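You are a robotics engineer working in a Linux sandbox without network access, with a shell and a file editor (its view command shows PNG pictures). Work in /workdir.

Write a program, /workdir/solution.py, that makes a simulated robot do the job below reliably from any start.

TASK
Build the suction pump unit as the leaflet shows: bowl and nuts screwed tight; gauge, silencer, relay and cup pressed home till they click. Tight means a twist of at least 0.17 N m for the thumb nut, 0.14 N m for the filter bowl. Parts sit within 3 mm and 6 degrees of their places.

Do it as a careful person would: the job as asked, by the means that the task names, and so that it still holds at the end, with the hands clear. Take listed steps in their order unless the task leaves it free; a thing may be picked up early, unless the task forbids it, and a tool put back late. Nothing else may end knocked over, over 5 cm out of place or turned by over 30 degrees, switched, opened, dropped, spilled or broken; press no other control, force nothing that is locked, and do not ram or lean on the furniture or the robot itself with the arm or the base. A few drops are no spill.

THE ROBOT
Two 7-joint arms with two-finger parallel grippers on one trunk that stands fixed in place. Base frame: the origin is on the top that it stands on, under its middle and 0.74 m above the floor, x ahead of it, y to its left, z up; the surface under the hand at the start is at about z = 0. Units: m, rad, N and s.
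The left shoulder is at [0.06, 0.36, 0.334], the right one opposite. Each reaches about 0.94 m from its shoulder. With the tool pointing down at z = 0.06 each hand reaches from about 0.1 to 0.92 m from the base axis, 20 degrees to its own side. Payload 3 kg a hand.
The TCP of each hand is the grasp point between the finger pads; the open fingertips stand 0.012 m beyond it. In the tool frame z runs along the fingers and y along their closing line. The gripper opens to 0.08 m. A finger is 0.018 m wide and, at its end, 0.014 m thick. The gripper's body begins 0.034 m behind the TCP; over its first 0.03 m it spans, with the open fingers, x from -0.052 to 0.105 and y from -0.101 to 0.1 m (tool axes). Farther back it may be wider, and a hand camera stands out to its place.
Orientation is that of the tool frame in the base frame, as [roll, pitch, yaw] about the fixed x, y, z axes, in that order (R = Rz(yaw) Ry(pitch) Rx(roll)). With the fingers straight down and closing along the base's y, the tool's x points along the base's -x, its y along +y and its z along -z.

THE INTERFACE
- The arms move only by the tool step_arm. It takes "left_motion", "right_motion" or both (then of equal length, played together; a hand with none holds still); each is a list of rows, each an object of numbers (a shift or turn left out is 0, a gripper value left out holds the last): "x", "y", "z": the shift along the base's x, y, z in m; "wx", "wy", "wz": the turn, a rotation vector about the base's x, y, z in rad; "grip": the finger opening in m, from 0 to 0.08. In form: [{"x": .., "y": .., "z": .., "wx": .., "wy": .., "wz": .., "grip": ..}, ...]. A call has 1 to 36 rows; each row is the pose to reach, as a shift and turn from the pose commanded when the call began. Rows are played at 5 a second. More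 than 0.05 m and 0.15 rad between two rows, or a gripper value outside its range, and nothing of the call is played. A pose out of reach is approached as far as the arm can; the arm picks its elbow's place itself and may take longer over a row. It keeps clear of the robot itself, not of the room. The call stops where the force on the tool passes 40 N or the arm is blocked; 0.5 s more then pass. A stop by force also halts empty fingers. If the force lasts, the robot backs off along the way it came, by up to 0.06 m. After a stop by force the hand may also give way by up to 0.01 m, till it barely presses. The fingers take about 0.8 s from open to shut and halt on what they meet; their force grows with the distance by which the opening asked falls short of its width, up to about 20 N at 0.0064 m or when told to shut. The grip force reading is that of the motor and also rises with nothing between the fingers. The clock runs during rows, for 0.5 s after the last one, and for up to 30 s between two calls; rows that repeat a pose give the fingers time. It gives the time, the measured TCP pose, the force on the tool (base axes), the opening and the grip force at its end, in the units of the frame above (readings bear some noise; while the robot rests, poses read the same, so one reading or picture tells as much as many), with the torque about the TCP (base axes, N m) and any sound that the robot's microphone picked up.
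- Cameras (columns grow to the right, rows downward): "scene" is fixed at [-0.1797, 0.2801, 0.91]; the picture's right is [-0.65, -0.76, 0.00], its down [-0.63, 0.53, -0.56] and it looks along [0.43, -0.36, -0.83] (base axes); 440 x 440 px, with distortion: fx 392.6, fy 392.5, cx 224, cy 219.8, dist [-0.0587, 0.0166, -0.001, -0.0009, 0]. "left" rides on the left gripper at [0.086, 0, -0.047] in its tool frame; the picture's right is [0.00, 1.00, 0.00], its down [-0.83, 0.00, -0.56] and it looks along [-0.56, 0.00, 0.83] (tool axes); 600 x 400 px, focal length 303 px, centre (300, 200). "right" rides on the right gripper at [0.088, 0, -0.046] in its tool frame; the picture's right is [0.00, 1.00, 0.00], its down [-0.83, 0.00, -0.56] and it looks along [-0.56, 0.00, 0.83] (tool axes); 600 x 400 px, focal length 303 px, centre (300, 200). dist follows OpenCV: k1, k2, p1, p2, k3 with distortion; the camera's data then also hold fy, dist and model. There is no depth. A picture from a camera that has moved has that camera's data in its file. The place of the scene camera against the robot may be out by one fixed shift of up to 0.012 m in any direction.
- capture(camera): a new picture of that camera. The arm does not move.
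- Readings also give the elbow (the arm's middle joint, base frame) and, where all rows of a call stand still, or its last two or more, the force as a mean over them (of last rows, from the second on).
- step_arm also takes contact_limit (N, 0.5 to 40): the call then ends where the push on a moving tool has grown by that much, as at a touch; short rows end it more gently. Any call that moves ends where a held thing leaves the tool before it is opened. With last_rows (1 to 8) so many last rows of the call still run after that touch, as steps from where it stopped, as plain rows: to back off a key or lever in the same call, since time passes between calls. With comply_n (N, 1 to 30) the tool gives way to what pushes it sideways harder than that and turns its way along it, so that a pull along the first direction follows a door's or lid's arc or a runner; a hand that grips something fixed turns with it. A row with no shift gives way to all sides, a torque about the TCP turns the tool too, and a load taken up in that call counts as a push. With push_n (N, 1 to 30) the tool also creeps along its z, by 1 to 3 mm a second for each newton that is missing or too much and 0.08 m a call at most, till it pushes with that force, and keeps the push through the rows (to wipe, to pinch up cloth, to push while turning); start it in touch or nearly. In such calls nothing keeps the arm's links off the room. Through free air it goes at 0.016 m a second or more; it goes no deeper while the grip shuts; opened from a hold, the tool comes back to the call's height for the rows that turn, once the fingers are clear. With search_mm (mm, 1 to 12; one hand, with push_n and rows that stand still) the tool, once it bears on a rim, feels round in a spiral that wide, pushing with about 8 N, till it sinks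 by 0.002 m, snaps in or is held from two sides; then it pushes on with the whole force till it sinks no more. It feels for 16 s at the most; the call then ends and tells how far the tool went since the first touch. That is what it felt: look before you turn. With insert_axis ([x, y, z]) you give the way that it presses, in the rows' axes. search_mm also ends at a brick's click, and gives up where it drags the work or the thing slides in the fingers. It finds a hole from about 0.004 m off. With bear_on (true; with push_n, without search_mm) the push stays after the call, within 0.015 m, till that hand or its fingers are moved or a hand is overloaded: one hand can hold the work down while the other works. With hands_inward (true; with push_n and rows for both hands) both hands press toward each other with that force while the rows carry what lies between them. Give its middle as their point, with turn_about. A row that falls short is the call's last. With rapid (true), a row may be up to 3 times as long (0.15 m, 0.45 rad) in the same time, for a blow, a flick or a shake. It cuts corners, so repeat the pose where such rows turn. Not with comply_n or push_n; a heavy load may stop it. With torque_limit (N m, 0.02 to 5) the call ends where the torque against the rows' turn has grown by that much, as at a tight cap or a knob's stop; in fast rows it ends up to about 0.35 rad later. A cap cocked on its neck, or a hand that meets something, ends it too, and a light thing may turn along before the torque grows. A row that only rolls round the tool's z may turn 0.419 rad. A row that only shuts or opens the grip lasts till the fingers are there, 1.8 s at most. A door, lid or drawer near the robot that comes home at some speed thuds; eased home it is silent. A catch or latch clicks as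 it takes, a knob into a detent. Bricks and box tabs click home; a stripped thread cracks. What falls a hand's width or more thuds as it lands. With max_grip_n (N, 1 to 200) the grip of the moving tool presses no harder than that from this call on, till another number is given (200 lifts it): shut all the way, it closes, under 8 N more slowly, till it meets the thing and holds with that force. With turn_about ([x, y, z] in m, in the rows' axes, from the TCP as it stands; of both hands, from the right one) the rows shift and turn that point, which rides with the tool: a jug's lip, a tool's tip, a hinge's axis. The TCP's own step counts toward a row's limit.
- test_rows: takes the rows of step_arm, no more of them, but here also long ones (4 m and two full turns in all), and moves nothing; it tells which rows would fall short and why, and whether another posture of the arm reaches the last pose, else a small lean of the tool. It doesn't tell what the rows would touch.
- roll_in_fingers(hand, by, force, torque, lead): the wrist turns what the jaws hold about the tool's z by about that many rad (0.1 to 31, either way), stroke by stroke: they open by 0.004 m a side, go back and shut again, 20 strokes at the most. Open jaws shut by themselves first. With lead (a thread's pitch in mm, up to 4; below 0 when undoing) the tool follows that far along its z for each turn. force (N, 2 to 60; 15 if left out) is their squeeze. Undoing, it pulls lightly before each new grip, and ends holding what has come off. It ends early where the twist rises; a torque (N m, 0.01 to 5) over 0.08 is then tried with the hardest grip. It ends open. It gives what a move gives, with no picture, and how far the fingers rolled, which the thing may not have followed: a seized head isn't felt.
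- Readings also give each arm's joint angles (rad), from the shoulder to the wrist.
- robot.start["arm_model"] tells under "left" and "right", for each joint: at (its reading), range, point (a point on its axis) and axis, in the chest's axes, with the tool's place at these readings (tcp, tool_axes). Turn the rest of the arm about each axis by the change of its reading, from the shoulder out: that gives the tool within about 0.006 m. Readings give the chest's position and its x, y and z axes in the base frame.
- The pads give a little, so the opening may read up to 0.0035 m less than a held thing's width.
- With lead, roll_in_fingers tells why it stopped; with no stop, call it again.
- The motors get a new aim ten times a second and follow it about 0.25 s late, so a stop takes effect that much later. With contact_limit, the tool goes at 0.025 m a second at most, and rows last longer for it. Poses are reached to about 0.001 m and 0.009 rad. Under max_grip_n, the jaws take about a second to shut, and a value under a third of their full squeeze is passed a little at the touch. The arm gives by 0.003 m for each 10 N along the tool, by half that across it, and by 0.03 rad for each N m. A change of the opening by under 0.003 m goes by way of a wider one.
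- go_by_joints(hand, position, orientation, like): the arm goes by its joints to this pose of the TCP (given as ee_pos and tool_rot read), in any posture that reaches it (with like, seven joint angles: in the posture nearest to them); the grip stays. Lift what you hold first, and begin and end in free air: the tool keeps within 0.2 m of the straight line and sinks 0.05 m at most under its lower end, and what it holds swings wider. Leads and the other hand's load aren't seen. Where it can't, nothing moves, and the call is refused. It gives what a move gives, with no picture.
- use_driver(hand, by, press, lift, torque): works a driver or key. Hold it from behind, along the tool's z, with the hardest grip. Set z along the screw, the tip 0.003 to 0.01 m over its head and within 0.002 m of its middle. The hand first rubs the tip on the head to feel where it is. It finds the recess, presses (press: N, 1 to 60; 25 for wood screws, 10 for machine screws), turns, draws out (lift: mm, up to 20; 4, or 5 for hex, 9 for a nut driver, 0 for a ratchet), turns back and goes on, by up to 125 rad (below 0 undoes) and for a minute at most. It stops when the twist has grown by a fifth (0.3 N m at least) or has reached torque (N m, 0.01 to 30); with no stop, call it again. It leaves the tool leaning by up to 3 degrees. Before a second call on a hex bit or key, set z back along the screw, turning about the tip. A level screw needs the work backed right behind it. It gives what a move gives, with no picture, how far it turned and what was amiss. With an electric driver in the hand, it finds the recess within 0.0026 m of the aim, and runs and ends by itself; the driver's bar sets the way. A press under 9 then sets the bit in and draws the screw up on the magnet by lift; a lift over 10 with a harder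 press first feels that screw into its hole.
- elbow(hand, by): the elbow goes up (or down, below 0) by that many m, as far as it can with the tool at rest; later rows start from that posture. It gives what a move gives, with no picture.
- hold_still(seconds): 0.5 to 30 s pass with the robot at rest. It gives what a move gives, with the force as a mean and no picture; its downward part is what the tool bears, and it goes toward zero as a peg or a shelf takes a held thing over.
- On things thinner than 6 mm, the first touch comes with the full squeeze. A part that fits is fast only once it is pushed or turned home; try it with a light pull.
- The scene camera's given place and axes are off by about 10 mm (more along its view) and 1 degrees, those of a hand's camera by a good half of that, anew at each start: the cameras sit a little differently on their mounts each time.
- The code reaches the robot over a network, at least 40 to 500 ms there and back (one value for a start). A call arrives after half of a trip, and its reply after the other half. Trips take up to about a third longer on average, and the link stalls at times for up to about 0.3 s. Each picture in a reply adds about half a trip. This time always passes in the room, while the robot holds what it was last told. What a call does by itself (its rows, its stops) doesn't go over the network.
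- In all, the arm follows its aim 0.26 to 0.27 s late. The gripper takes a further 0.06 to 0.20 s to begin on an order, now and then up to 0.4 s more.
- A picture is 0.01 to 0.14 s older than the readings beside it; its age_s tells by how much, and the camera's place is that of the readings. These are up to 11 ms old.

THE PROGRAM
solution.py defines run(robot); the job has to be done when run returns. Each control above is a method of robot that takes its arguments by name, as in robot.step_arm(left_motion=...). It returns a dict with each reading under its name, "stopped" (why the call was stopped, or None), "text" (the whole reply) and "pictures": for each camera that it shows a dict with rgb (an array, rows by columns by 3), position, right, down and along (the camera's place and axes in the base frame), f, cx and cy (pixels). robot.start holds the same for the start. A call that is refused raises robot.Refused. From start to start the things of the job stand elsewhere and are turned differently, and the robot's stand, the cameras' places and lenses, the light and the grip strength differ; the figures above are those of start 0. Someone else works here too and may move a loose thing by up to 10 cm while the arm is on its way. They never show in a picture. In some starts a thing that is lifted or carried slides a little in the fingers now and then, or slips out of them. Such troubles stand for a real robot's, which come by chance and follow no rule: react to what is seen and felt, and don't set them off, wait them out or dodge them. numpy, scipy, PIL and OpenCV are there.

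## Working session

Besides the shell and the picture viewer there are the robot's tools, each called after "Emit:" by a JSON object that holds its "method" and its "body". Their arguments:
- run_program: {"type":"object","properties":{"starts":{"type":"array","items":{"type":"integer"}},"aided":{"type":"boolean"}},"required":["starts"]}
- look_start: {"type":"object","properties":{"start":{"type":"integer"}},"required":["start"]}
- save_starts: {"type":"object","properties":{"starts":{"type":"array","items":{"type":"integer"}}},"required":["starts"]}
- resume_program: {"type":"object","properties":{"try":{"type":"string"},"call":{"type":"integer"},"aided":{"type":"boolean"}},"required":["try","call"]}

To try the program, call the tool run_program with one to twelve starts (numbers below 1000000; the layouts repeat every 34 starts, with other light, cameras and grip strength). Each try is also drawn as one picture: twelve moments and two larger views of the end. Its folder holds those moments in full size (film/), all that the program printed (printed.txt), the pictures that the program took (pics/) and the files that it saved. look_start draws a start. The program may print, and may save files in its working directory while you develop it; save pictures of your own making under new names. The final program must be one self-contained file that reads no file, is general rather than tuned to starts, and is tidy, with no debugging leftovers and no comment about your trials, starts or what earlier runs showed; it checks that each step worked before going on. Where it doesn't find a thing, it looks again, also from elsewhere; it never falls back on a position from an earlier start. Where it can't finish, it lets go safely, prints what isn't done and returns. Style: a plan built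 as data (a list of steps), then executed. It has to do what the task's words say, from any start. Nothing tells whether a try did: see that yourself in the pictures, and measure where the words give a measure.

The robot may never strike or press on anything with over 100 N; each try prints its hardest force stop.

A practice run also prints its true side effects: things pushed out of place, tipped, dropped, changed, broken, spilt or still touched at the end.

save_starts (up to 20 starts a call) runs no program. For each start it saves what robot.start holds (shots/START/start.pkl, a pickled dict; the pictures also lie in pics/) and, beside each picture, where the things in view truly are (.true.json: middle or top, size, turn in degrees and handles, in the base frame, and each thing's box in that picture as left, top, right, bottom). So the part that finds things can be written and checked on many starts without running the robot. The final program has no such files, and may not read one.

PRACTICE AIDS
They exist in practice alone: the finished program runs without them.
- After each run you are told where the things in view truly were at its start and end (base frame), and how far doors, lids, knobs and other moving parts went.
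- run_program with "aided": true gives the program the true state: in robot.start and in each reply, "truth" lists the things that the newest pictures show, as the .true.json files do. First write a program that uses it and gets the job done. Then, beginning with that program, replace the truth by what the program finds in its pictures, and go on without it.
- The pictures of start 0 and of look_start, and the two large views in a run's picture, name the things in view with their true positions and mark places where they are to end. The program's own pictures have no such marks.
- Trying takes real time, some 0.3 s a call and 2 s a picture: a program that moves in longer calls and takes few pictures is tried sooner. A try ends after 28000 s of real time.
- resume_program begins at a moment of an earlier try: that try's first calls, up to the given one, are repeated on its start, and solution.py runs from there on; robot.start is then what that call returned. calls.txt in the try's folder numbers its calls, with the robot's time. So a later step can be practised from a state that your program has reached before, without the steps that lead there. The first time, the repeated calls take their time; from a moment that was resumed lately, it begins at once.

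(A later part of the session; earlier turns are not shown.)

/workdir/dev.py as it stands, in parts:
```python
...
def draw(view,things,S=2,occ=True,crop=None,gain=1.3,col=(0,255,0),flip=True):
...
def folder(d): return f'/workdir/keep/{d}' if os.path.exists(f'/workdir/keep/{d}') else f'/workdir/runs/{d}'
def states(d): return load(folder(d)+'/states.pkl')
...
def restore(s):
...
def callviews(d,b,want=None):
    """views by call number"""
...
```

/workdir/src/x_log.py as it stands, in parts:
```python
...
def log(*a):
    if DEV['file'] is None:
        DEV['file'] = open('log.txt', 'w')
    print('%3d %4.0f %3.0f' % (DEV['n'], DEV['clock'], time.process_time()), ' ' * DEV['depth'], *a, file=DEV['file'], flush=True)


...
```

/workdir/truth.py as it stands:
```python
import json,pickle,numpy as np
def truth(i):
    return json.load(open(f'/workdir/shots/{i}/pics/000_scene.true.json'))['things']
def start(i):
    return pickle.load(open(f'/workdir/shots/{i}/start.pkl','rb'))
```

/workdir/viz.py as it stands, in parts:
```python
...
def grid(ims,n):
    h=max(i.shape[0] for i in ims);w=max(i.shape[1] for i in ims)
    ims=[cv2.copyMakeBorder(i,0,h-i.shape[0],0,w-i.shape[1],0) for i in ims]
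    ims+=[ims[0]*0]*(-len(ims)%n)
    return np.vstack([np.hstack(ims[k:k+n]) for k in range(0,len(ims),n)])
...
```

```bash
cd /workdir; grep -n -E "PAIR|study|FAILED|sight|find" keep/037_start486/log.txt | cut -c1-200 | tail -40; echo; grep -n -E "PAIR|FAILED" keep/037_start487/log.txt | cut -c1-200; cat src/d3_find.py
```

```text
144:170  327  41    study <vacuum gauge [254 -472 24] t1 y0 err[-0.2 -5.1 -4.6]> = (0.7069, <vacuum gauge [254 -467 29] t0 y-0 err[0.4 -0.2 0.2]>)
145:170  327  41    study <vacuum pump [238 -511 22] t101 y-96 err[-38.3 -574.6 -3.8]> = (0.1487, <vacuum pump [234 -501 31] t99 y-0 err[-42.1 -565.2 5.0]>)
152:178  339  43    study <bronze silencer [271 -363 13] t76 y-1 err[0.4 0.4 -2.7] T90> = (0.5157, <bronze silencer [272 -363 17] t90 y88 err[0.5 -0.1 0.7]>)
153:178  339  43    study <relay [281 -370 23] t20 y-1 err[-154.4 -87.2 7.3] T0> = (0.155, <relay [280 -370 19] t2 y88 err[-154.7 -87.5 3.0]>)
154:178  339  44    study <vacuum pump [239 -243 22] t102 y79 err[-37.5 -306.8 -3.9]> = (0.1215, <vacuum pump [250 -250 28] t101 y-164 err[-26.0 -313.7 2.4]>)
155:178  339  44    study <vacuum pump [272 -302 38] t14 y91 err[-4.5 -365.6 11.7] T101> = (0.1652, <vacuum pump [272 -306 28] t96 y78 err[-3.7 -369.5 1.9] T101>)
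160:189  360  45    study <valve coil [183 -402 19] t0 y-1 err[-1.1 -4.1 -4.0]> = (0.7037, <valve coil [184 -398 24] t1 y-7 err[0.4 0.1 0.7]>)
161:189  360  46    study <vacuum gauge [191 -396 25] t90 y3 err[-62.6 71.0 -4.2] T0> = (0.1419, <vacuum gauge [185 -408 22] t93 y21 err[-68.8 58.9 -7.1] T0>)
162:189  360  46    study <vacuum gauge [254 -467 29] t0 y-0 err[0.4 -0.2 0.2]> = (0.7253, <vacuum gauge [254 -467 29] t0 y3 err[0.4 0.4 0.4]>)
163:189  360  47    study <vacuum pump [186 -392 38] t12 y10 err[-90.2 -455.7 11.8] T101> = (0.1228, <vacuum pump [180 -402 49] t100 y-41 err[-95.8 -466.4 22.8]>)
164:189  360  47    study <bronze silencer [272 -363 17] t90 y88 err[0.5 -0.1 0.7]> = (0.5585, <bronze silencer [272 -363 17] t89 y69 err[0.9 -0.2 0.8]>)
170:201  385  49    study <vacuum pump [15 -56 22] t99 y26 err[-260.9 -119.9 -3.7]> = (0.1675, <vacuum pump [11 -61 40] t98 y-36 err[-265.1 -124.9 13.5] T101>)
175:208  398  50    study <filter bowl [465 -521 28] t1 y-1 err[-0.4 1.6 3.6]> = (0.7339, <filter bowl [465 -523 24] t0 y-155 err[-0.1 -0.1 -0.2]>)
176:208  398  51    study <vacuum pump [462 -500 22] t102 y51 err[186.2 -564.2 -3.9]> = (0.08583, <vacuum pump [462 -501 22] t105 y5 err[186.1 -565.3 -4.0] T101>)
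183:220  419  53    study <suction cup [491 -362 14] t0 y1 err[0.4 0.0 0.0]> = (0.5863, <suction cup [491 -362 14] t0 y-1 err[0.1 -0.2 0.0]>)
184:220  419  54    study <vacuum pump [506 -326 38] t13 y179 err[229.9 -389.8 11.9] T101> = (0.1516, <vacuum pump [500 -331 38] t99 y-26 err[223.8 -395.2 12.5]>)
189:224  425  55    study <filter element [399 -280 18] t70 y9 err[211.6 -189.4 3.1] T0> = (0.1167, <filter element [413 -283 33] t70 y85 err[225.6 -192.5 17.7] T0>)
190:224  425  55    study <vacuum gauge [398 -240 24] t22 y129 err[143.9 226.8 -4.9] T0> = (0.1355, <vacuum gauge [410 -246 23] t50 y-1 err[156.1 220.7 -6.4] T0>)
191:224  425  56    study <relay [436 -283 20] t1 y7 err[0.6 0.3 3.7]> = (0.6221, <relay [435 -283 16] t0 y97 err[0.2 -0.3 -0.2]>)
192:224  425  56    study <filter element [367 -303 18] t71 y-84 err[180.2 -211.8 3.1] T0> = (0.1131, <filter element [356 -306 14] t90 y85 err[169.3 -215.0 -0.7] T0>)
193:224  425  57    study <vacuum pump [421 -249 22] t101 y8 err[145.3 -312.9 -3.9]> = (0.1087, <vacuum pump [418 -259 25] t102 y-93 err[142.0 -323.1 -1.0]>)
199:237  450  59    study <vacuum gauge [254 -467 29] t0 y3 err[0.4 0.4 0.4]> = (0.6749, <vacuum gauge [254 -467 29] t0 y2 err[0.4 -0.3 0.5]>)
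200:237  450  59    study <vacuum pump [282 -494 22] t100 y-17 err[6.3 -558.5 -3.8]> = (0.1419, <vacuum pump [295 -492 26] t100 y-65 err[19.2 -556.0 0.5]>)
205:241  458  60    study <suction cup [491 -362 14] t0 y-1 err[0.1 -0.2 0.0]> = (0.7697, <suction cup [491 -362 14] t0 y6 err[-0.1 0.2 0.0]>)
206:241  458  61    study <relay [435 -283 16] t0 y97 err[0.2 -0.3 -0.2]> = (0.5863, <relay [435 -283 16] t0 y95 err[-0.1 -0.4 -0.2]>)
207:241  458  61    study <vacuum pump [435 -321 22] t103 y-103 err[159.4 -385.5 -3.9]> = (0.1307, <vacuum pump [434 -323 24] t99 y-178 err[157.6 -387.5 -2.1]>)
213:250  474  63    study <bronze silencer [272 -363 17] t89 y69 err[0.9 -0.2 0.8]> = (0.6134, <bronze silencer [271 -363 15] t90 y89 err[0.1 -0.2 -0.5]>)
214:250  474  63    study <vacuum pump [274 -305 22] t100 y-4 err[-1.7 -369.2 -4.0]> = (0.1083, <vacuum pump [274 -304 20] t98 y-105 err[-1.8 -368.1 -5.6] T101>)
215:250  474  64    study <relay [435 -283 16] t0 y95 err[-0.1 -0.4 -0.2]> = (0.6068, <relay [435 -283 16] t0 y-175 err[0.2 -0.3 -0.2]>)
216:250  474  65    study <vacuum pump [348 -297 22] t100 y-24 err[72.3 -360.6 -3.6]> = (0.09808, <vacuum pump [353 -297 38] t99 y-71 err[77.3 -361.1 11.8]>)
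221:257  491  66    study <valve coil [184 -398 24] t1 y-7 err[0.4 0.1 0.7]> = (0.7502, <valve coil [184 -399 23] t0 y-3 err[0.1 -0.6 0.0]>)
222:257  491  67    study <vacuum pump [141 -436 22] t101 y2 err[-134.5 -500.4 -3.7]> = (0.1638, <vacuum pump [142 -438 19] t104 y-86 err[-134.2 -501.6 -6.6] T101>)
223:257  491  67    study <vacuum gauge [254 -467 29] t0 y2 err[0.4 -0.3 0.5]> = (0.7017, <vacuum gauge [254 -467 29] t0 y2 err[0.1 -0.3 0.3]>)
224:257  491  68    study <vacuum pump [217 -501 22] t96 y-147 err[-59.4 -565.1 -3.9] T101> = (0.1321, <vacuum pump [210 -489 28] t95 y-14 err[-66.0 -552.8 1.7] T101>)
230:263  502  69    study <thumb nut [169 -212 7] t0 y-6 err[-0.0 -0.1 -0.5]> = (0.9008, <thumb nut [168 -213 7] t0 y1 err[-0.7 -0.7 -0.5]>)
231:263  502  69    study <filter element [187 -90 16] t0 y4 err[-0.1 0.7 0.8]> = (0.7733, <filter element [186 -91 15] t0 y1 err[-0.7 0.2 0.0]>)
232:263  502  70    study <vacuum pump [229 -85 22] t101 y-13 err[-46.5 -149.3 -3.8]> = (0.1441, <vacuum pump [223 -71 16] t101 y-90 err[-52.9 -135.0 -9.7]>)
233:263  502  71    study <vacuum pump [243 -51 22] t94 y73 err[-32.9 -115.2 -3.6] T101> = (0.1321, <vacuum pump [244 -65 24] t100 y89 err[-32.3 -129.1 -1.7]>)
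234:263  502  71    study <vacuum pump [212 -128 22] t96 y-83 err[-63.6 -191.6 -3.8] T101> = (0.1543, <vacuum pump [213 -117 30] t0 y-0 err[-62.9 -180.9 3.8] T101>)
238:269  520  75    FAILED out of practice time

65: 85  170  20  PAIR (view#81, view#83, view#85)
69: 94  187  20  PAIR (view#90, view#92, view#94)
262:247  522  90   FAILED out of practice time
# ---------------------------------------------------------------- finding the parts

BOARD_TOP = 0.008


@cache
def stances(kind):
    """The poses in which a part may rest on a level face, with its middle above the origin."""
    rots = []
    for tilt in kind.tilts:
        level = tilt in (0, 180)
        span = 360 / (kind.sides or 360) if level else 180 if tilt == 90 and kind.flips else 360
        rots += [turn(2, np.radians(bearing)) @ turn(1, np.radians(tilt)) for bearing in np.arange(0, span, 15)]
    rots = np.array(rots)
    origins = -rots @ kind.shape.middle
    origins[:, 2] = -(kind.shape.corners @ rots[:, 2].T).min(0)
    return frame(rots, origins)


def facing(view, poses, kind):
    """The poses of a round part, spun about its axis to show the camera the same side always."""
    if kind.sides:
        return poses
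    eye = np.einsum('nji,nj->ni', poses[:, :3, :3], view.eye - poses[:, :3, 3])
    return poses @ spin(np.arctan2(eye[:, 1], eye[:, 0]))


def search(kind, views, poses, offsets, count=1):
    """The poses, each moved by its best offset, that all the views show best, and their likeness."""
    middle = apply(poses, [kind.shape.middle]).mean((0, 1))
    total = np.ones((len(poses), len(offsets)))
    for view in views:
        shifts = np.rint(view.project(middle + offsets) - view.project(middle)).astype(int).clip(-PAD, PAD)
        shifts, index = np.unique(shifts, axis=0, return_inverse=True)
        total *= likeness(view, kind.shape, facing(view, poses, kind), shifts)[:, index.ravel()] + 0.01
    best = np.argsort(-total.max(1))[:count]
    return shift(offsets[total[best].argmax(1)]) @ poses[best], total[best].max(1) ** (1 / len(views))


def merit(thing, views):
    """How well the views bear out a thing at its pose, from 0 to 1."""
    scores = []
    for view in views:
        paint, _, clear = (part[0, 0] for part in scan(view, thing.shape, thing.pose[None]))
        match = Match(view, thing, 1.5, pitch=2.0)
        scores.append(paint * clear * (match.weight * np.exp(-match.miss ** 2)).sum() / (len(match.miss) + 3))
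    return float(np.exp(np.log(np.array(scores) + 0.01).mean()))


def patches(view, paint, least, greatest):
    """The middles of the patches of a paint whose radius, on the table, lies between two sizes in millimetres."""
    layer = layers(view)[LAYERS[paint], PAD:-PAD, PAD:-PAD]
    mask = cv2.morphologyEx((layer > 130).astype(np.uint8), cv2.MORPH_CLOSE, np.ones((3, 3)))
    depth = cv2.distanceTransform(mask, cv2.DIST_L2, 3)
    v, u = np.nonzero((depth == cv2.dilate(depth, np.ones((7, 7)))) & (depth > 1.5))
    uv = np.c_[u, v] + 0.5
    spots = view.on_level(uv, 0.02)
    pixel = ((spots - view.eye) @ view.pose[:3, 2]) / view.focal
    radius, kept = depth[v, u] * pixel, []
    for k in np.argsort(-radius):
        if radius[k] > least * MM and pixel[k] < 0.0018 and all(
                norm(spots[k] - spots[j]) > max(0.01, 1.3 * radius[j]) for j in kept):
            kept.append(k)
    return uv[[k for k in kept if radius[k] < greatest * MM]]


def sightings(view, name, allowed):
    """Parts of one kind that a picture may show, each with its merit. allowed() tells which places to try."""
    kind, found = KINDS[name], []
    for paint, sizes in kind.marks.items():
        uvs = patches(view, paint, *sizes)
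        poses = np.vstack([shift(0, 0, perch * MM) @ stances(kind) for perch in kind.perches])
        anchors = apply(poses, [kind.shape.centre_of(paint)])[:, 0]
        slack = 0.04 if kind.shape.radius > 0.05 else 0.012
        offsets = lattice(ticks(slack, 0.003), ticks(slack, 0.003), [0])
        for uv in uvs[allowed(view.on_level(uvs, 0.02))]:
            spots = view.on_level(np.tile(uv, (len(anchors), 1)), anchors[:, 2:])
            best, scores = search(kind, [view], shift(spots - anchors) @ poses, offsets, 2)
            for pose in best[scores > 0.12]:
                resting = pose, [1, 1, 0.003, 0.2, 0.2, 1], np.eye(3)
                thing = fit(Thing(name, kind.shape, pose), [view], (3, 2, 1.5), prior=resting)
                found.append((merit(thing, [view]), thing))
    return found


def flipped(thing):
    """A part whose ends are alike, counted from its other end."""
    return thing.at(thing.pose @ about(thing.shape.middle, turn(0, np.pi)))


def levelled(thing):
    """A part set flat on the table or a board, on its foot or a plain roller on its side; None if it is far from that."""
    kind = KINDS[thing.name]
    axis = unit(thing.axis * [1, 1, 0]) if kind.flips and not kind.sides and abs(thing.axis[2]) < 0.5 else UP
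    flat = thing.at(about(thing.centre, swing(thing.axis, axis)) @ thing.pose)
    gap = min((level - flat.bottom for level in (0, BOARD_TOP)), key=abs)
    if angle_between(thing.axis, axis) > 0.3 or abs(gap) > 0.004:
        return None
    return flat.at(shift(0, 0, gap) @ flat.pose)


def polish(thing, views, freedom=FREE, occluders=()):
    """A part fitted to the pictures, after a search for its spin and then again from near its place."""
    kind = KINDS[thing.name]
    thing = fit(thing, views, (4, 3, 2), freedom, occluders)
    spins = np.arange(0, 2 * np.pi / kind.sides, 0.06) if kind.sides else [0.0]
    offsets = lattice(*[ticks(0.002, 0.001)] * 3) * freedom[:3]
    pose = search(kind, views, thing.pose @ spin(spins), np.unique(offsets, axis=0))[0][0]
    return fit(thing.at(pose), views, (2, 1.5, 1.5), freedom, occluders)


def study(lead, views, occluders=()):
    """The pose near a lead that some close pictures bear out best for its part: its merit, and the part there."""
    kind = KINDS[lead.name]
    poses = stances(kind).copy()
    poses[:, :3, 3] += lead.centre - apply(poses, [kind.shape.middle])[:, 0]
    rough = search(kind, views, poses, lattice(*[ticks(0.012, 0.004)] * 3), 24)[0]
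    results = []
    for pose in [lead.pose, *search(kind, views, rough, lattice(*[ticks(0.003, 0.0015)] * 3), 6)[0]]:
        thing = polish(lead.at(pose), views, FREE, occluders)
        thing = flipped(thing) if kind.flips and thing.axis[2] < 0 else thing
        sunk = max(0, -thing.bottom - 0.001)
        results.append((merit(thing, views) * (1 + 0.05 * thing.axis[2] ** 9) * np.exp(-sunk / 0.01), thing))
    for thing in [flat for _, thing in sorted(results, key=first, reverse=True) if (flat := levelled(thing))][:2]:
        thing = polish(thing, views, FLAT, occluders)
        results.append((1.2 * merit(thing, views), thing))
    best = max(results, key=first)[1]
    if kind.waist and 0 < best.axis[2] < 0.5:
        thing = polish(best.at(best.pose @ about(kind.waist * MM * UP, turn(0, np.pi))), views, FREE, occluders)
        results.append((1.3 * merit(thing, views), thing))
    return max(results, key=first)
```

```bash
cd /workdir; cat src/b_shapes.py; cat src/d2_colour.py
```

```text
# ---------------------------------------------------------------- the kit

def corner_guides(at, inner, thick, length, z0, z1):
    a, b, c = inner, inner + thick, inner + thick - length
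    return [slab(*sorted((at[0] + sx * x0, at[0] + sx * b)), *sorted((at[1] + sy * y0, at[1] + sy * b)), z0, z1, 'dark')
            for sx, sy in product((-1, 1), (-1, 1)) for x0, y0 in ((a, c), (c, a))]


NEST, STUD_A, STUD_B, VENT, SOCKET = (-50, 42), (-100, 42), (0, 42), (52, 42), (97.4, 42)
BARB, PORT, FILTER, VALVE = (-98, -42), (-45, -42), (24, -42), (92, -42)
HEX = np.pi / 6
CHASSIS = Shape(
    block(240, 150, 0, 8, 'slate'), slab(-115.7, 115.7, -64, -20, 8, 25.5, 'steel'),
    rod(8.9, 25.5, 33.3, 'blue', PORT), mouth(4.5, 33.3, PORT),
    rod(12.8, 25.5, 32.5, 'steel', FILTER), rod(3.4, 32.5, 48, 'brass', FILTER),
    block(29.6, 29.6, 25.5, 36.6, 'brass', VALVE), rod(4.4, 36.6, 65.7, 'steel', VALVE),
    rod(2.9, 65.7, 81.5, 'steel', VALVE),
    rod(8, 25.5, 33.2, 'brass', BARB, sides=6, phase=HEX), rod(2.9, 33.2, 42, 'brass', BARB),
    rod(9, 8, 27.3, 'brass', VENT, sides=6, phase=HEX), rod(7, 27.3, 31.6, 'blue', VENT), mouth(3.3, 31.6, VENT),
    *[s for at in (STUD_A, STUD_B) for s in (rod(5.8, 8, 45.9, 'brass', at, sides=6, phase=HEX),
                                             rod(2.9, 45.9, 63.3, 'steel', at))],
    *corner_guides(NEST, 21.3, 3.6, 12.7, 8, 27),
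    block(35.3, 35.3, 8, 14, 'dark', SOCKET), *corner_guides(SOCKET, 14.7, 2.95, 13.3, 14, 24.2))
LARGE_BOARD = Shape(block(200, 250, 0, 8, 'wood'), *[block(8, 56, 8, 20, 'wood', (x, 85)) for x in (-31, 31)])
LADEN_BOARD = Shape(*LARGE_BOARD.solids, block(123.8, 45.6, 20, 25, 'blue', (0, 85.7)))
SMALL_BOARD = Shape(block(149.6, 229.6, 0, 8, 'wood'), rod(2.5, 8, 16, 'wood', (40, -76)),
                    *[s for x, r in ((-38, 4.7), (40, 3.7)) for s in (rod(r + 6, 8, 28.3, 'wood', (x, 72)), mouth(r, 28.3, (x, 72)))])
PANEL = Shape(slab(0, 100, 0, 460, 0, 12, 'wood'), slab(1, 74, 17, 83, 12, 62, 'steel'), slab(1, 74, 107, 173, 12, 62, 'steel'),
              slab(1, 72, 195, 455, 12, 66, 'hole'), rod(19, 62, 78, 'dark', (50, 50)),
              rod(15.5, 62, 104, 'amber', (50, 140), rims='sharp soft'), spacing=0.008)
CABLES = Shape(*[s for y in (48, 188, 328) for s in (
    slab(-266, -240, y + 4, y + 68, 0, 5), *[slab(-245, -82, v - 5, v + 5, 0, 5) for v in (y, y + 72)],
    *[slab(-82, -40, v - 9, v + 9, 0, 9) for v in (y, y + 72)])], spacing=0.006)


def on_leaflet(corners, paint, below=-0.1, above=0.1):
    """A patch of the leaflet's sloping face, from its corners across and up that face."""
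    ring = np.array(corners, float)
    face = frame(turn(0, np.radians(57)), (0, -107, 0))
    return Solid(*[apply(face, np.c_[ring, np.full(len(ring), z)]) * MM for z in (below, above)], paint)


def printed(u0, u1, v0, v1, paint='any', *heights):
    return on_leaflet([(u0, v0), (u1, v0), (u1, v1), (u0, v1)], paint, *heights)


LEAFLET = Shape(printed(-250, 250, 0, 368, 'grey', -2, 0), printed(86, 212, 45, 92, 'hole'), printed(86, 212, 15, 44),
                on_leaflet([(-98, 37), (19, 15), (37, 57), (-75, 80)], 'hole'),
                *[printed(-242, 242, v - 0.8, v + 0.8) for v in (8, 109, 211)],
                *[printed(u - 0.8, u + 0.8, *v) for u, *v in (
                    (-242, 8, 312), (-121, 8, 312), (0, 109, 312), (60.5, 8, 109), (121, 109, 312), (242, 8, 312))],
                spacing=0.008)
LEAFLET_STAND = Shape(Solid(slab(-254, 254, -109, 112, 0, 0).lower, slab(-254, 254, 92, 112, 0, 312).upper, 'grey'),
                      spacing=1)


@dataclass(eq=False)
class Kind:
    """A kind of part.

    marks: the paints that it is spotted by, each with the least and the greatest radius of its patch.
    holds: where the fingers may close on it, the best first: height, width and, if any, spin in degrees.
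    tilts: the tilts of its axis that it may be found at, in degrees.
    sides: how many turns about its axis look alike; 0 if it is round.
    flips: whether its two ends are alike.
    perches: how high above the table it may lie.
    sure: the merit from which close pictures count as showing it; dull parts are mimicked by more things.
    waist: the height about which it is easily seen end for end when it lies on its side, if there is one.
    """
    shape: Shape
    marks: dict
    holds: list
    tilts: tuple = (0, 25, 50, 70, 90, 110, 180)
    sides: int = 0
    flips: bool = False
    perches: tuple = (4,)
    sure: float = 0.25
    waist: float = 0.0


KINDS = {
    'rubber pad': Kind(
        Shape(block(39.6, 39.6, 0, 12, 'red')), {'red': (5, 26)}, [(8.5, 39.6)], (0, 20, 45, 90), 4, True),
    'vacuum pump': Kind(
        Shape(block(39.8, 39.8, 0, 21.4, 'grey'), rod(13.9, 21.4, 54, 'steel', rims='sharp soft'),
              rod(11.8, 54, 56.6, 'dark', rims='sharp soft'), rod(3.4, 56.6, 59.5, 'dark', rims='sharp soft')),
        {'dark': (3, 15)}, [(43, 27.8), (43, 27.8, 30), (43, 27.8, 60), (10, 39.8)], (0, 15, 100), 4, sure=0.29, waist=10.7),
    'clamp plate': Kind(
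        Shape(block(123.8, 45.6, 0, 5, 'blue'),
              *[mouth(radius, z, (x, 0), 'any') for radius, x in ((15, 0), (4.1, 50), (4.1, -50)) for z in (0, 5)]),
        {'blue': (8, 26)}, [(2.5, 45.6), (6, 45.6)], (0, 14), 2, True, (20, 4)),
    'thumb nut': Kind(
        Shape(rod(6.6, 0, 4.2, 'brass'), rod(11.6, 4.2, 13, 'brass'), mouth(3.2, 0), mouth(3.2, 13), spacing=0.003),
        {'brass': (3.5, 16)}, [(10, 23.2), (5.5, 23.2)], (0, 20, 40, 65, 90, 120, 150, 180)),
    'valve coil': Kind(
        Shape(rod(13.9, 0, 30, 'dark'), mouth(5, 0), mouth(5, 30)),
        {'dark': (9, 22)}, [(19, 27.8), (25, 27.8), (6, 27.8)], (0, 20, 70, 90), flips=True, sure=0.33),
    'filter element': Kind(
        Shape(rod(9.4, 0, 30, 'cream'), mouth(4.5, 0, paint='any'), mouth(4.5, 30, paint='any')),
        {'white': (2, 12)}, [(19, 18.8), (25, 18.8), (6, 18.8)], (0, 20, 70, 90), flips=True, sure=0.3),
    'filter bowl': Kind(
        Shape(rod(17.8, 0, 11, 'dark'), rod(17.5, 11, 44, 'glass', rims='sharp soft'),
              rod(17.5, 44, 47.6, 'glass', flare=14.4, rims='joined soft')),
        {'glass': (7, 22)}, [(34, 35), (22, 35), (9, 35.5)], (0, 15, 75, 90, 105, 180)),
    'vacuum gauge': Kind(
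        Shape(rod(2.4, 0, 2, 'brass', flare=3.7, rims='soft joined'), rod(3.7, 2, 16.1, 'brass', rims='joined joined'),
              rod(7.5, 16.1, 24.4, 'brass', rims='soft joined'), rod(20.7, 24.4, 40.3, 'dark', rims='soft soft'),
              mouth(19.1, 40.9, paint='dial')),
        {'dark': (4, 24), 'white': (7, 22)}, [(33, 41.6), (5, 7.4)], (0, 20, 38, 55, 72, 90, 160, 180), sure=0.33),
    'bronze silencer': Kind(
        Shape(rod(1.3, 0, 2.1, 'brass', flare=2.8, rims='soft joined'), rod(2.8, 2.1, 16, 'brass', rims='joined sharp'),
              rod(7.8, 16, 40, 'bronze', rims='sharp soft'), rod(7.8, 40, 44, 'bronze', flare=4.9, rims='joined soft'), spacing=0.003),
        {'bronze': (4, 11)}, [(30, 15.6), (36, 15.6), (19, 15.6), (14, 15.6)], (0, 60, 75, 90, 105, 180)),
    'relay': Kind(
        Shape(block(25.4, 25.4, 0, 31.6, 'orange')),
        {'orange': (7, 22)}, [(21, 25.4), (26, 25.4), (6, 25.4)], (0, 20, 45, 70, 90), 4, True),
    'suction cup': Kind(
        Shape(rod(7.4, 0, 12.7, 'sky', rims='sharp soft'), rod(7.4, 12.7, 17, 'sky', flare=11.9, rims='joined sharp'),
              rod(11.9, 17, 20.5, 'sky', flare=7.3, rims='joined sharp'), rod(7.3, 20.5, 28, 'sky', flare=13.5, rims='joined sharp'), spacing=0.003),
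        {'sky': (4, 16)}, [(24, 27), (3, 14.8)], (0, 25, 55, 72, 90, 160, 180))}


# ---------------------------------------------------------------- colours and templates

# Redness and blueness against green, their spread along and across that tint, and the range of log brightness.
PAINTS = {
    'red': (0.52, -0.03, 0.10, 0.03, -1.2, 2), 'orange': (0.37, -0.25, 0.10, 0.035, -0.9, 2),
    'bronze': (0.34, -0.25, 0.07, 0.025, -0.8, 0.4), 'brass': (0.19, -0.43, 0.075, 0.045, -1.1, 2),
    'amber': (0.33, -0.36, 0.08, 0.05, -0.8, 2),
    'wood': (0.16, -0.20, 0.04, 0.02, -0.8, 2), 'blue': (-0.28, 0.42, 0.08, 0.04, -1, 2),
    'glass': (-0.13, 0.13, 0.05, 0.015, -0.45, 2), 'sky': (-0.12, 0.08, 0.035, 0.012, -0.6, 2),
    'slate': (-0.07, 0.10, 0.03, 0.018, -1.5, -0.2), 'dark': (0.0, 0.02, 0.07, 0.05, -9, -0.7),
    'white': (0.0, -0.015, 0.04, 0.025, 0.18, 2), 'cream': (0.012, -0.042, 0.02, 0.015, -0.55, 2),
    'dial': (0.02, -0.03, 0.09, 0.04, -0.45, 2), 'grey': (0.0, -0.005, 0.05, 0.04, -0.6, 2), 'steel': (-0.01, 0.03, 0.07, 0.06, -0.65, 2),
    'hole': (0.0, 0.01, 9, 9, -9, -0.4), 'any': (0.0, 0.01, 9, 9, -9, 9)}
LAYERS = {paint: k for k, paint in enumerate(PAINTS)}
PLAIN = ('cream', 'dial', 'grey', 'steel', 'hole', 'any')
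BEARINGS, PAD = 8, 64


def grey_of(rgb):
    """The commonest near-neutral colour of a picture, which is that of the table and the walls."""
    pixels = rgb[:300:4, ::4].reshape(-1, 3).astype(float)
    pixels = np.vstack([pixels[(pixels.min(1) > 50) & (pixels.max(1) < 250)], np.ones(3)])
    tints, grey = pixels / pixels.mean(1, keepdims=True), np.ones(3)
    for width in (0.12, 0.06, 0.04, 0.04):
        weight = np.exp(-(norm(tints - grey) / width) ** 2)
        grey = weight @ tints / weight.sum()
    return grey


def colour_features(rgb, grey):
    """Redness and blueness against green, and log brightness against the table nearby, for each pixel."""
    balanced = cv2.GaussianBlur(rgb.astype(np.float32), (0, 0), 0.7) / grey.astype(np.float32)
    red, green, blue = cv2.split(cv2.resize(balanced, None, fx=1 / 8, fy=1 / 8, interpolation=cv2.INTER_AREA) + 1)
    ground = (blue < 1.03 * green) & (blue > 0.55 * green) & (red < 1.4 * green) & (red > 0.5 * np.percentile(red, 70))
    weight = ground.astype(np.float32) + np.float32(1e-4)
    for _ in range(2):
        total, count = (cv2.GaussianBlur(a, (0, 0), 3.5) + 0.05 * cv2.GaussianBlur(a, (0, 0), 12)
                        for a in (weight * red, weight))
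        level = total / count
        weight = ground / (1 + (np.log(red / level) / 0.12) ** 2) + np.float32(1e-4)
    red, green, blue = cv2.split(balanced)
    level, bright = cv2.resize(level, red.shape[::-1]), np.maximum(np.maximum(red, green), blue)
    scale = bright + 0.15 * level
    return (red - green) / scale, (blue - green) / scale, np.log((bright + 0.05 * level) / (1.05 * level))


@lru_cache(7)
def layers(view):
    """For each pixel of a padded picture, how well it matches each paint, and an edge of each bearing."""
    red, blue, light = colour_features(view.rgb, np.median(view.camera.greys, 0))
    maps = []
    for r, b, along, athwart, low, high in PAINTS.values():
        c, s = unit([r, b]).astype(np.float32)
        miss = ((((red - r) * c + (blue - b) * s) / along) ** 2 + (((blue - b) * c - (red - r) * s) / athwart) ** 2
                + (np.maximum(np.maximum(low - light, light - high), 0) / 0.07) ** 2)
        maps.append(1 / (1 + (miss / 4) ** 2))
    logs = cv2.GaussianBlur(np.log(view.rgb + np.float32(25)), (0, 0), 1.0)
    dx, dy = (cv2.Sobel(logs, -1, *order) / 8 for order in ((1, 0), (0, 1)))
    xx, xy, yy = (np.einsum('...i,...i', *pair) for pair in ((dx, dx), (dx, dy), (dy, dy)))
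    energy, coherence = xx + yy, np.hypot(xx - yy, 2 * xy) + 1e-9
    ridge = energy / (energy + 0.025 ** 2) * np.sqrt(energy / (cv2.dilate(energy, np.ones((5, 5))) + 1e-9))
    for bearing in np.arange(BEARINGS, dtype=np.float32) * np.pi / BEARINGS:
        agreement = ((xx - yy) * np.cos(2 * bearing) + 2 * xy * np.sin(2 * bearing)) / coherence
        maps.append(ridge * np.maximum(agreement, 0) ** 2)
    stack = np.full((len(maps), *(view.size[::-1] + 2 * PAD)), 50, np.uint8)
    fingers = np.zeros(view.size[::-1], np.uint8)
    for solid in view.hands[0].shape.solids:
        corners = view.project(apply(view.tool, np.vstack([solid.lower, solid.upper])))
        cv2.fillConvexPoly(fingers, cv2.convexHull(corners.astype(np.int32)), 1)
    for layer, values in zip(stack, maps):
        layer[PAD:-PAD, PAD:-PAD] = np.where(fingers, 50, 255 * values)
    return stack


@cache
def template(shape, direction):
    """Where a shape seen from a direction has its paints, its edges, and the background just outside it."""
    count = 48 if shape.radius < 0.08 else 120
    eye = shape.middle + unit(direction) * max(0.22, 2.5 * shape.radius)
    facing = (shape.normals * unit(eye - shape.skin)).sum(1)
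    seen = np.flatnonzero(facing > 0.05)
    seen = seen[~shape.hides(eye, shape.skin[seen])]
    area = {paint: facing[seen][shape.paints[seen] == paint].sum() for paint in set(shape.paints[seen])}
    weights = facing[seen] * [(0.01 if paint == 'any' else area[paint] ** -0.5) for paint in shape.paints[seen]]
    faces = seen[np.argsort(shape.paints[seen], kind='stable')]
    faces = faces[spread(weights[np.argsort(shape.paints[seen], kind='stable')], count)[0]]

    index = shape.edges_from(eye)
    tail, run = shape.tail[index], shape.head[index] - shape.tail[index]
    which, t = spread(norm(np.cross(run, unit(eye - tail))), 6 * count)
    points, run, owners = tail[which] + t * run[which], unit(run[which]), shape.owner[index][which]
    seen = ~shape.hides(eye, points)
    points, run, owners = points[seen], run[seen], owners[seen]
    edges = spread(np.ones(len(points)), count)[0]

    aside = unit(np.cross(run, eye - points)) * max(0.003, 0.06 * shape.radius)
    halo, paints = np.vstack([points + aside, points - aside]), np.tile([shape.solids[k].paint for k in owners], 2)
    outside = ~shape.hides(eye, 2 * halo - eye)
    vivid = outside & ~np.isin(paints, PLAIN)
    ring = spread(vivid + 1e-6 * outside + 1e-12, count // 2)[0]
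    ring_layers = [LAYERS[paint if vivid.any() else 'white'] for paint in paints[ring]]
    return (np.vstack([shape.skin[faces], points[edges], halo[ring]]), run[edges],
            np.array([LAYERS[paint] for paint in shape.paints[faces]] + [0] * count + ring_layers))


def scan(view, shape, poses, shifts=((0, 0),), thinning=1):
    """How well a picture shows a shape at each pose, moved by each shift in pixels: paint, edges and clear halo."""
    back = np.einsum('nji,nj->ni', poses[:, :3, :3], view.eye - poses[:, :3, 3]) - shape.middle
    directions, which = np.unique(np.rint(unit(back) * (7 if shape.radius < 0.08 else 2)), axis=0, return_inverse=True)
    points, run, layer = (np.array(part)[which.ravel(), ::thinning]
                          for part in zip(*[template(shape, tuple(d)) for d in directions]))
    count, rot = run.shape[1], np.swapaxes(poses[:, :3, :3], 1, 2)
    points = points @ rot + poses[:, None, :3, 3]
    normal = across(view, points[:, count:2 * count], run @ rot)[1]
    bearing = np.rint(np.arctan2(normal[..., 1], normal[..., 0]) / np.pi * BEARINGS).astype(int) % BEARINGS
    layer[:, count:2 * count] = len(PAINTS) + bearing
    stack, shifts = layers(view), np.asarray(shifts)
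    reach = np.abs(shifts).max()
    uv = np.clip(np.floor(view.project(points)) + PAD, reach, view.size + 2 * PAD - 1 - reach).astype(int)
    flat = (layer * stack.shape[1] + uv[..., 1]) * stack.shape[2] + uv[..., 0]
    values = stack.take(flat.T[:, :, None].astype(np.int32) + (shifts @ [1, stack.shape[2]]).astype(np.int32))
    paint, edges, halo = (part.sum(0, np.uint16) / (255 * len(part)) for part in np.split(values, [count, 2 * count]))
    return paint, edges, 1 - halo


def likeness(view, shape, poses, shifts=((0, 0),)):
    paint, edges, clear = scan(view, shape, poses, shifts)
    return paint * edges * clear
```

```bash
cd /workdir; grep -n -E "PAIR" keep/037_start48[67]/log.txt | cut -c1-200; sed -n 55,100p keep/037_start486/log.txt | cut -c1-190; cat > t115.py <<'E'
from dev import *
ims=[]
for d in ('037_start486','037_start487'):
    L=open(folder(d)+'/log.txt').read()
    nums=[list(map(int,re.findall(r'#(\d+)',l))) for l in L.split('\n') if 'PAIR' in l]
    S=states(d);b=restore([s for s in S if s['tag'].startswith('look')][-1])
    V=callviews(d,b,sum(nums,[]))
    for n,v in V.items():
        T=[t for t in v.truth if t['name']=='vacuum pump'][0]
        ims.append(draw(v,[],S=3,crop=(np.array(T['centre']),200)))
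    print(d,{k:T[k] for k in T if k!='box'})
cv2.imwrite('pics/p115.png',grid(ims,4))
E
python3 t115.py
```

```text
keep/037_start486/log.txt:67: 89  178  20  PAIR (view#84, view#86, view#89)
keep/037_start486/log.txt:71:100  196  21  PAIR (view#94, view#97, view#100)
keep/037_start487/log.txt:65: 85  170  20  PAIR (view#81, view#83, view#85)
keep/037_start487/log.txt:69: 94  187  20  PAIR (view#90, view#92, view#94)
 72  140  19      . r grip 0.0 > [348.8 216.4 51.5] F [-0. -0.  0.] o27.5 g22   
 72  140  19   close_on right <vacuum pump [349 215 31] t0 y56 err[0.5 0.2 0.6]> [349.5 215.1 50.9] 0.0278 = g0/50.6/w28
 73  145  19      . r rows6 [-0.0 -0.0 103.5] lim10 > [348.3 216.3 154.6] F [-0.  1.  0.] o27.5 g22   
 73  145  19  set_down 
 77  153  20      . r rows5 [-0.0 0.1 -85.2] lim3 > [280.5 70.2 73.8] F [-0.  0. -2.] o27.5 g22   
 78  157  20      . r rows18 [-0.5 0.8 -26.9] lim2 > [279.9 72.4 51.8] F [-1.  1. -0.] o27.5 g22 STOP stopped in row 17 (right hand): the force on the tool changed by as much as was asked; t
 79  158  20      . r grip 40.8 > [279.4 71.7 51.8] F [-0.  0. -0.] o40.6 g0   
 80  163  20      . r rows6 [-0.0 -0.0 107.1] lim10 > [279.6 71.3 158.7] F [-0. -1.  0.] o40.6 g0   
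 82  165  20  look [0.27  0.056 0.042] 0.28 0.1 = view#82
 84  167  20  look [0.276 0.064 0.026] 0.16 0.58 (right) = view#84
 86  171  20  look [0.276 0.064 0.026] 0.16 0.58 (right) = view#86
 89  178  20  look [0.276 0.064 0.026] 0.16 0.58 (right) = view#89
 89  178  20  PAIR (view#84, view#86, view#89)
 94  186  20  look [0.276 0.064 0.026] 0.16 0.58 (left) = view#94
 97  190  21  look [0.276 0.064 0.026] 0.16 0.58 (left) = view#97
100  196  21  look [0.276 0.064 0.026] 0.16 0.58 (left) = view#100
100  196  21  PAIR (view#94, view#97, view#100)
100  196  21  find vacuum pump
104  203  21   look [0.28  0.056 0.02 ] 0.28 0.1 = view#104
104  203  21   examine <vacuum pump [249 -52 22] t102 y91 err[-26.7 -116.5 -3.9]>
106  207  22    look [ 0.249 -0.052  0.022] 0.16 0.58 None = view#106
108  211  22    look [ 0.249 -0.052  0.022] 0.16 0.58 None = view#108
108  211  22    study <filter element [207 61 18] t65 y179 err[20.1 151.7 3.1] T0> = (0.08344, <filter element [209 62 9] t90 y6 err[22.2 153.1 -5.6] T0>)
108  211  22    study <filter element [191 -90 21] t21 y-163 err[3.6 1.3 6.3] T0> = (0.6448, <filter element [187 -91 16] t2 y1 err[-0.1 0.3 0.7]>)
108  211  23    study <vacuum pump [249 -52 22] t102 y91 err[-26.7 -116.5 -3.9]> = (0.1483, <vacuum pump [264 -60 35] t96 y81 err[-12.1 -124.1 8.6] T101>)
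108  211  23    study <vacuum pump [370 -60 22] t106 y4 err[94.5 -124.3 -3.9] T101> = (0.1004, <vacuum pump [377 -64 24] t101 y-136 err[101.4 -127.8 -2.3]>)
108  211  24   = ()
108  211  24   examine <vacuum pump [228 -94 22] t100 y1 err[-48.1 -158.3 -3.9]>
110  215  24    look [ 0.228 -0.094  0.022] 0.16 0.58 None = view#110
112  219  24    look [ 0.228 -0.094  0.022] 0.16 0.58 None = view#112
112  219  24    study <vacuum pump [228 -94 22] t100 y1 err[-48.1 -158.3 -3.9]> = (0.1565, <vacuum pump [240 -103 22] t99 y91 err[-36.0 -167.0 -4.4]>)
112  219  24   = ()
114  222  25   look [0.23  0.006 0.02 ] 0.28 0.1 = view#114
114  222  25   examine <vacuum pump [242 -249 22] t100 y67 err[-34.4 -312.9 -3.9]>
116  224  25    look [ 0.242 -0.249  0.022] 0.16 0.58 None = view#116
118  228  25    look [ 0.242 -0.249  0.022] 0.16 0.58 None = view#118
118  228  26    study <filter element [323 -303 18] t69 y-88 err[135.7 -212.0 3.1] T0> = (0.1632, <filter element [342 -304 18] t90 y-89 err[155.1 -212.6 2.5] T0>)
118  228  26    study <filter element [297 -314 18] t73 y89 err[110.2 -223.4 3.1] T0> = (0.1507, <filter element [304 -309 9] t90 y90 err[116.7 -217.9 -5.6] T0>)
118  228  27    study <vacuum gauge [274 -296 19] t56 y76 err[20.3 170.9 -10.3] T0> = (0.171, <vacuum gauge [263 -286 19] t49 y-74 err[9.3 181.2 -9.6] T0>)
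118  228  27    study <filter element [310 -307 18] t70 y-89 err[123.3 -216.5 3.0] T0> = (0.1361, <filter element [324 -304 16] t89 y99 err[137.4 -212.8 1.0] T0>)
118  228  27    study <thumb nut [168 -212 11] t0 y-1 err[-1.1 0.0 3.5]> = (0.896, <thumb nut [169 -212 7] t0 y-6 err[-0.0 -0.1 -0.5]>)
118  228  28    study <vacuum pump [242 -249 22] t100 y67 err[-34.4 -312.9 -3.9]> = (0.139, <vacuum pump [246 -262 24] t98 y-6 err[-29.8 -325.8 -1.8] T101>)
118  228  28    study <vacuum pump [305 -264 22] t103 y-106 err[29.4 -328.3 -3.8]> = (0.09075, <vacuum pump [307 -274 30] t0 y-175 err[31.0 -337.7 3.8] T101>)
118  228  28   = ()
118  228  28   examine <vacuum pump [519 -325 22] t98 y73 err[243.4 -389.2 -3.9] T101>
120  233  28    look [ 0.519 -0.325  0.022] 0.16 0.58 None = view#120
037_start486 {'name': 'vacuum pump', 'centre': [0.276, 0.064, 0.026], 'size': [0.04, 0.04, 0.06], 'yaw': -32.0, 'tilt': 101, 'foot_top_z': [0.001, 0.051]}
037_start487 {'name': 'vacuum pump', 'centre': [0.321, 0.044, 0.026], 'size': [0.04, 0.04, 0.06], 'yaw': -145.0, 'tilt': 101, 'foot_top_z': [0.001, 0.051]}
```

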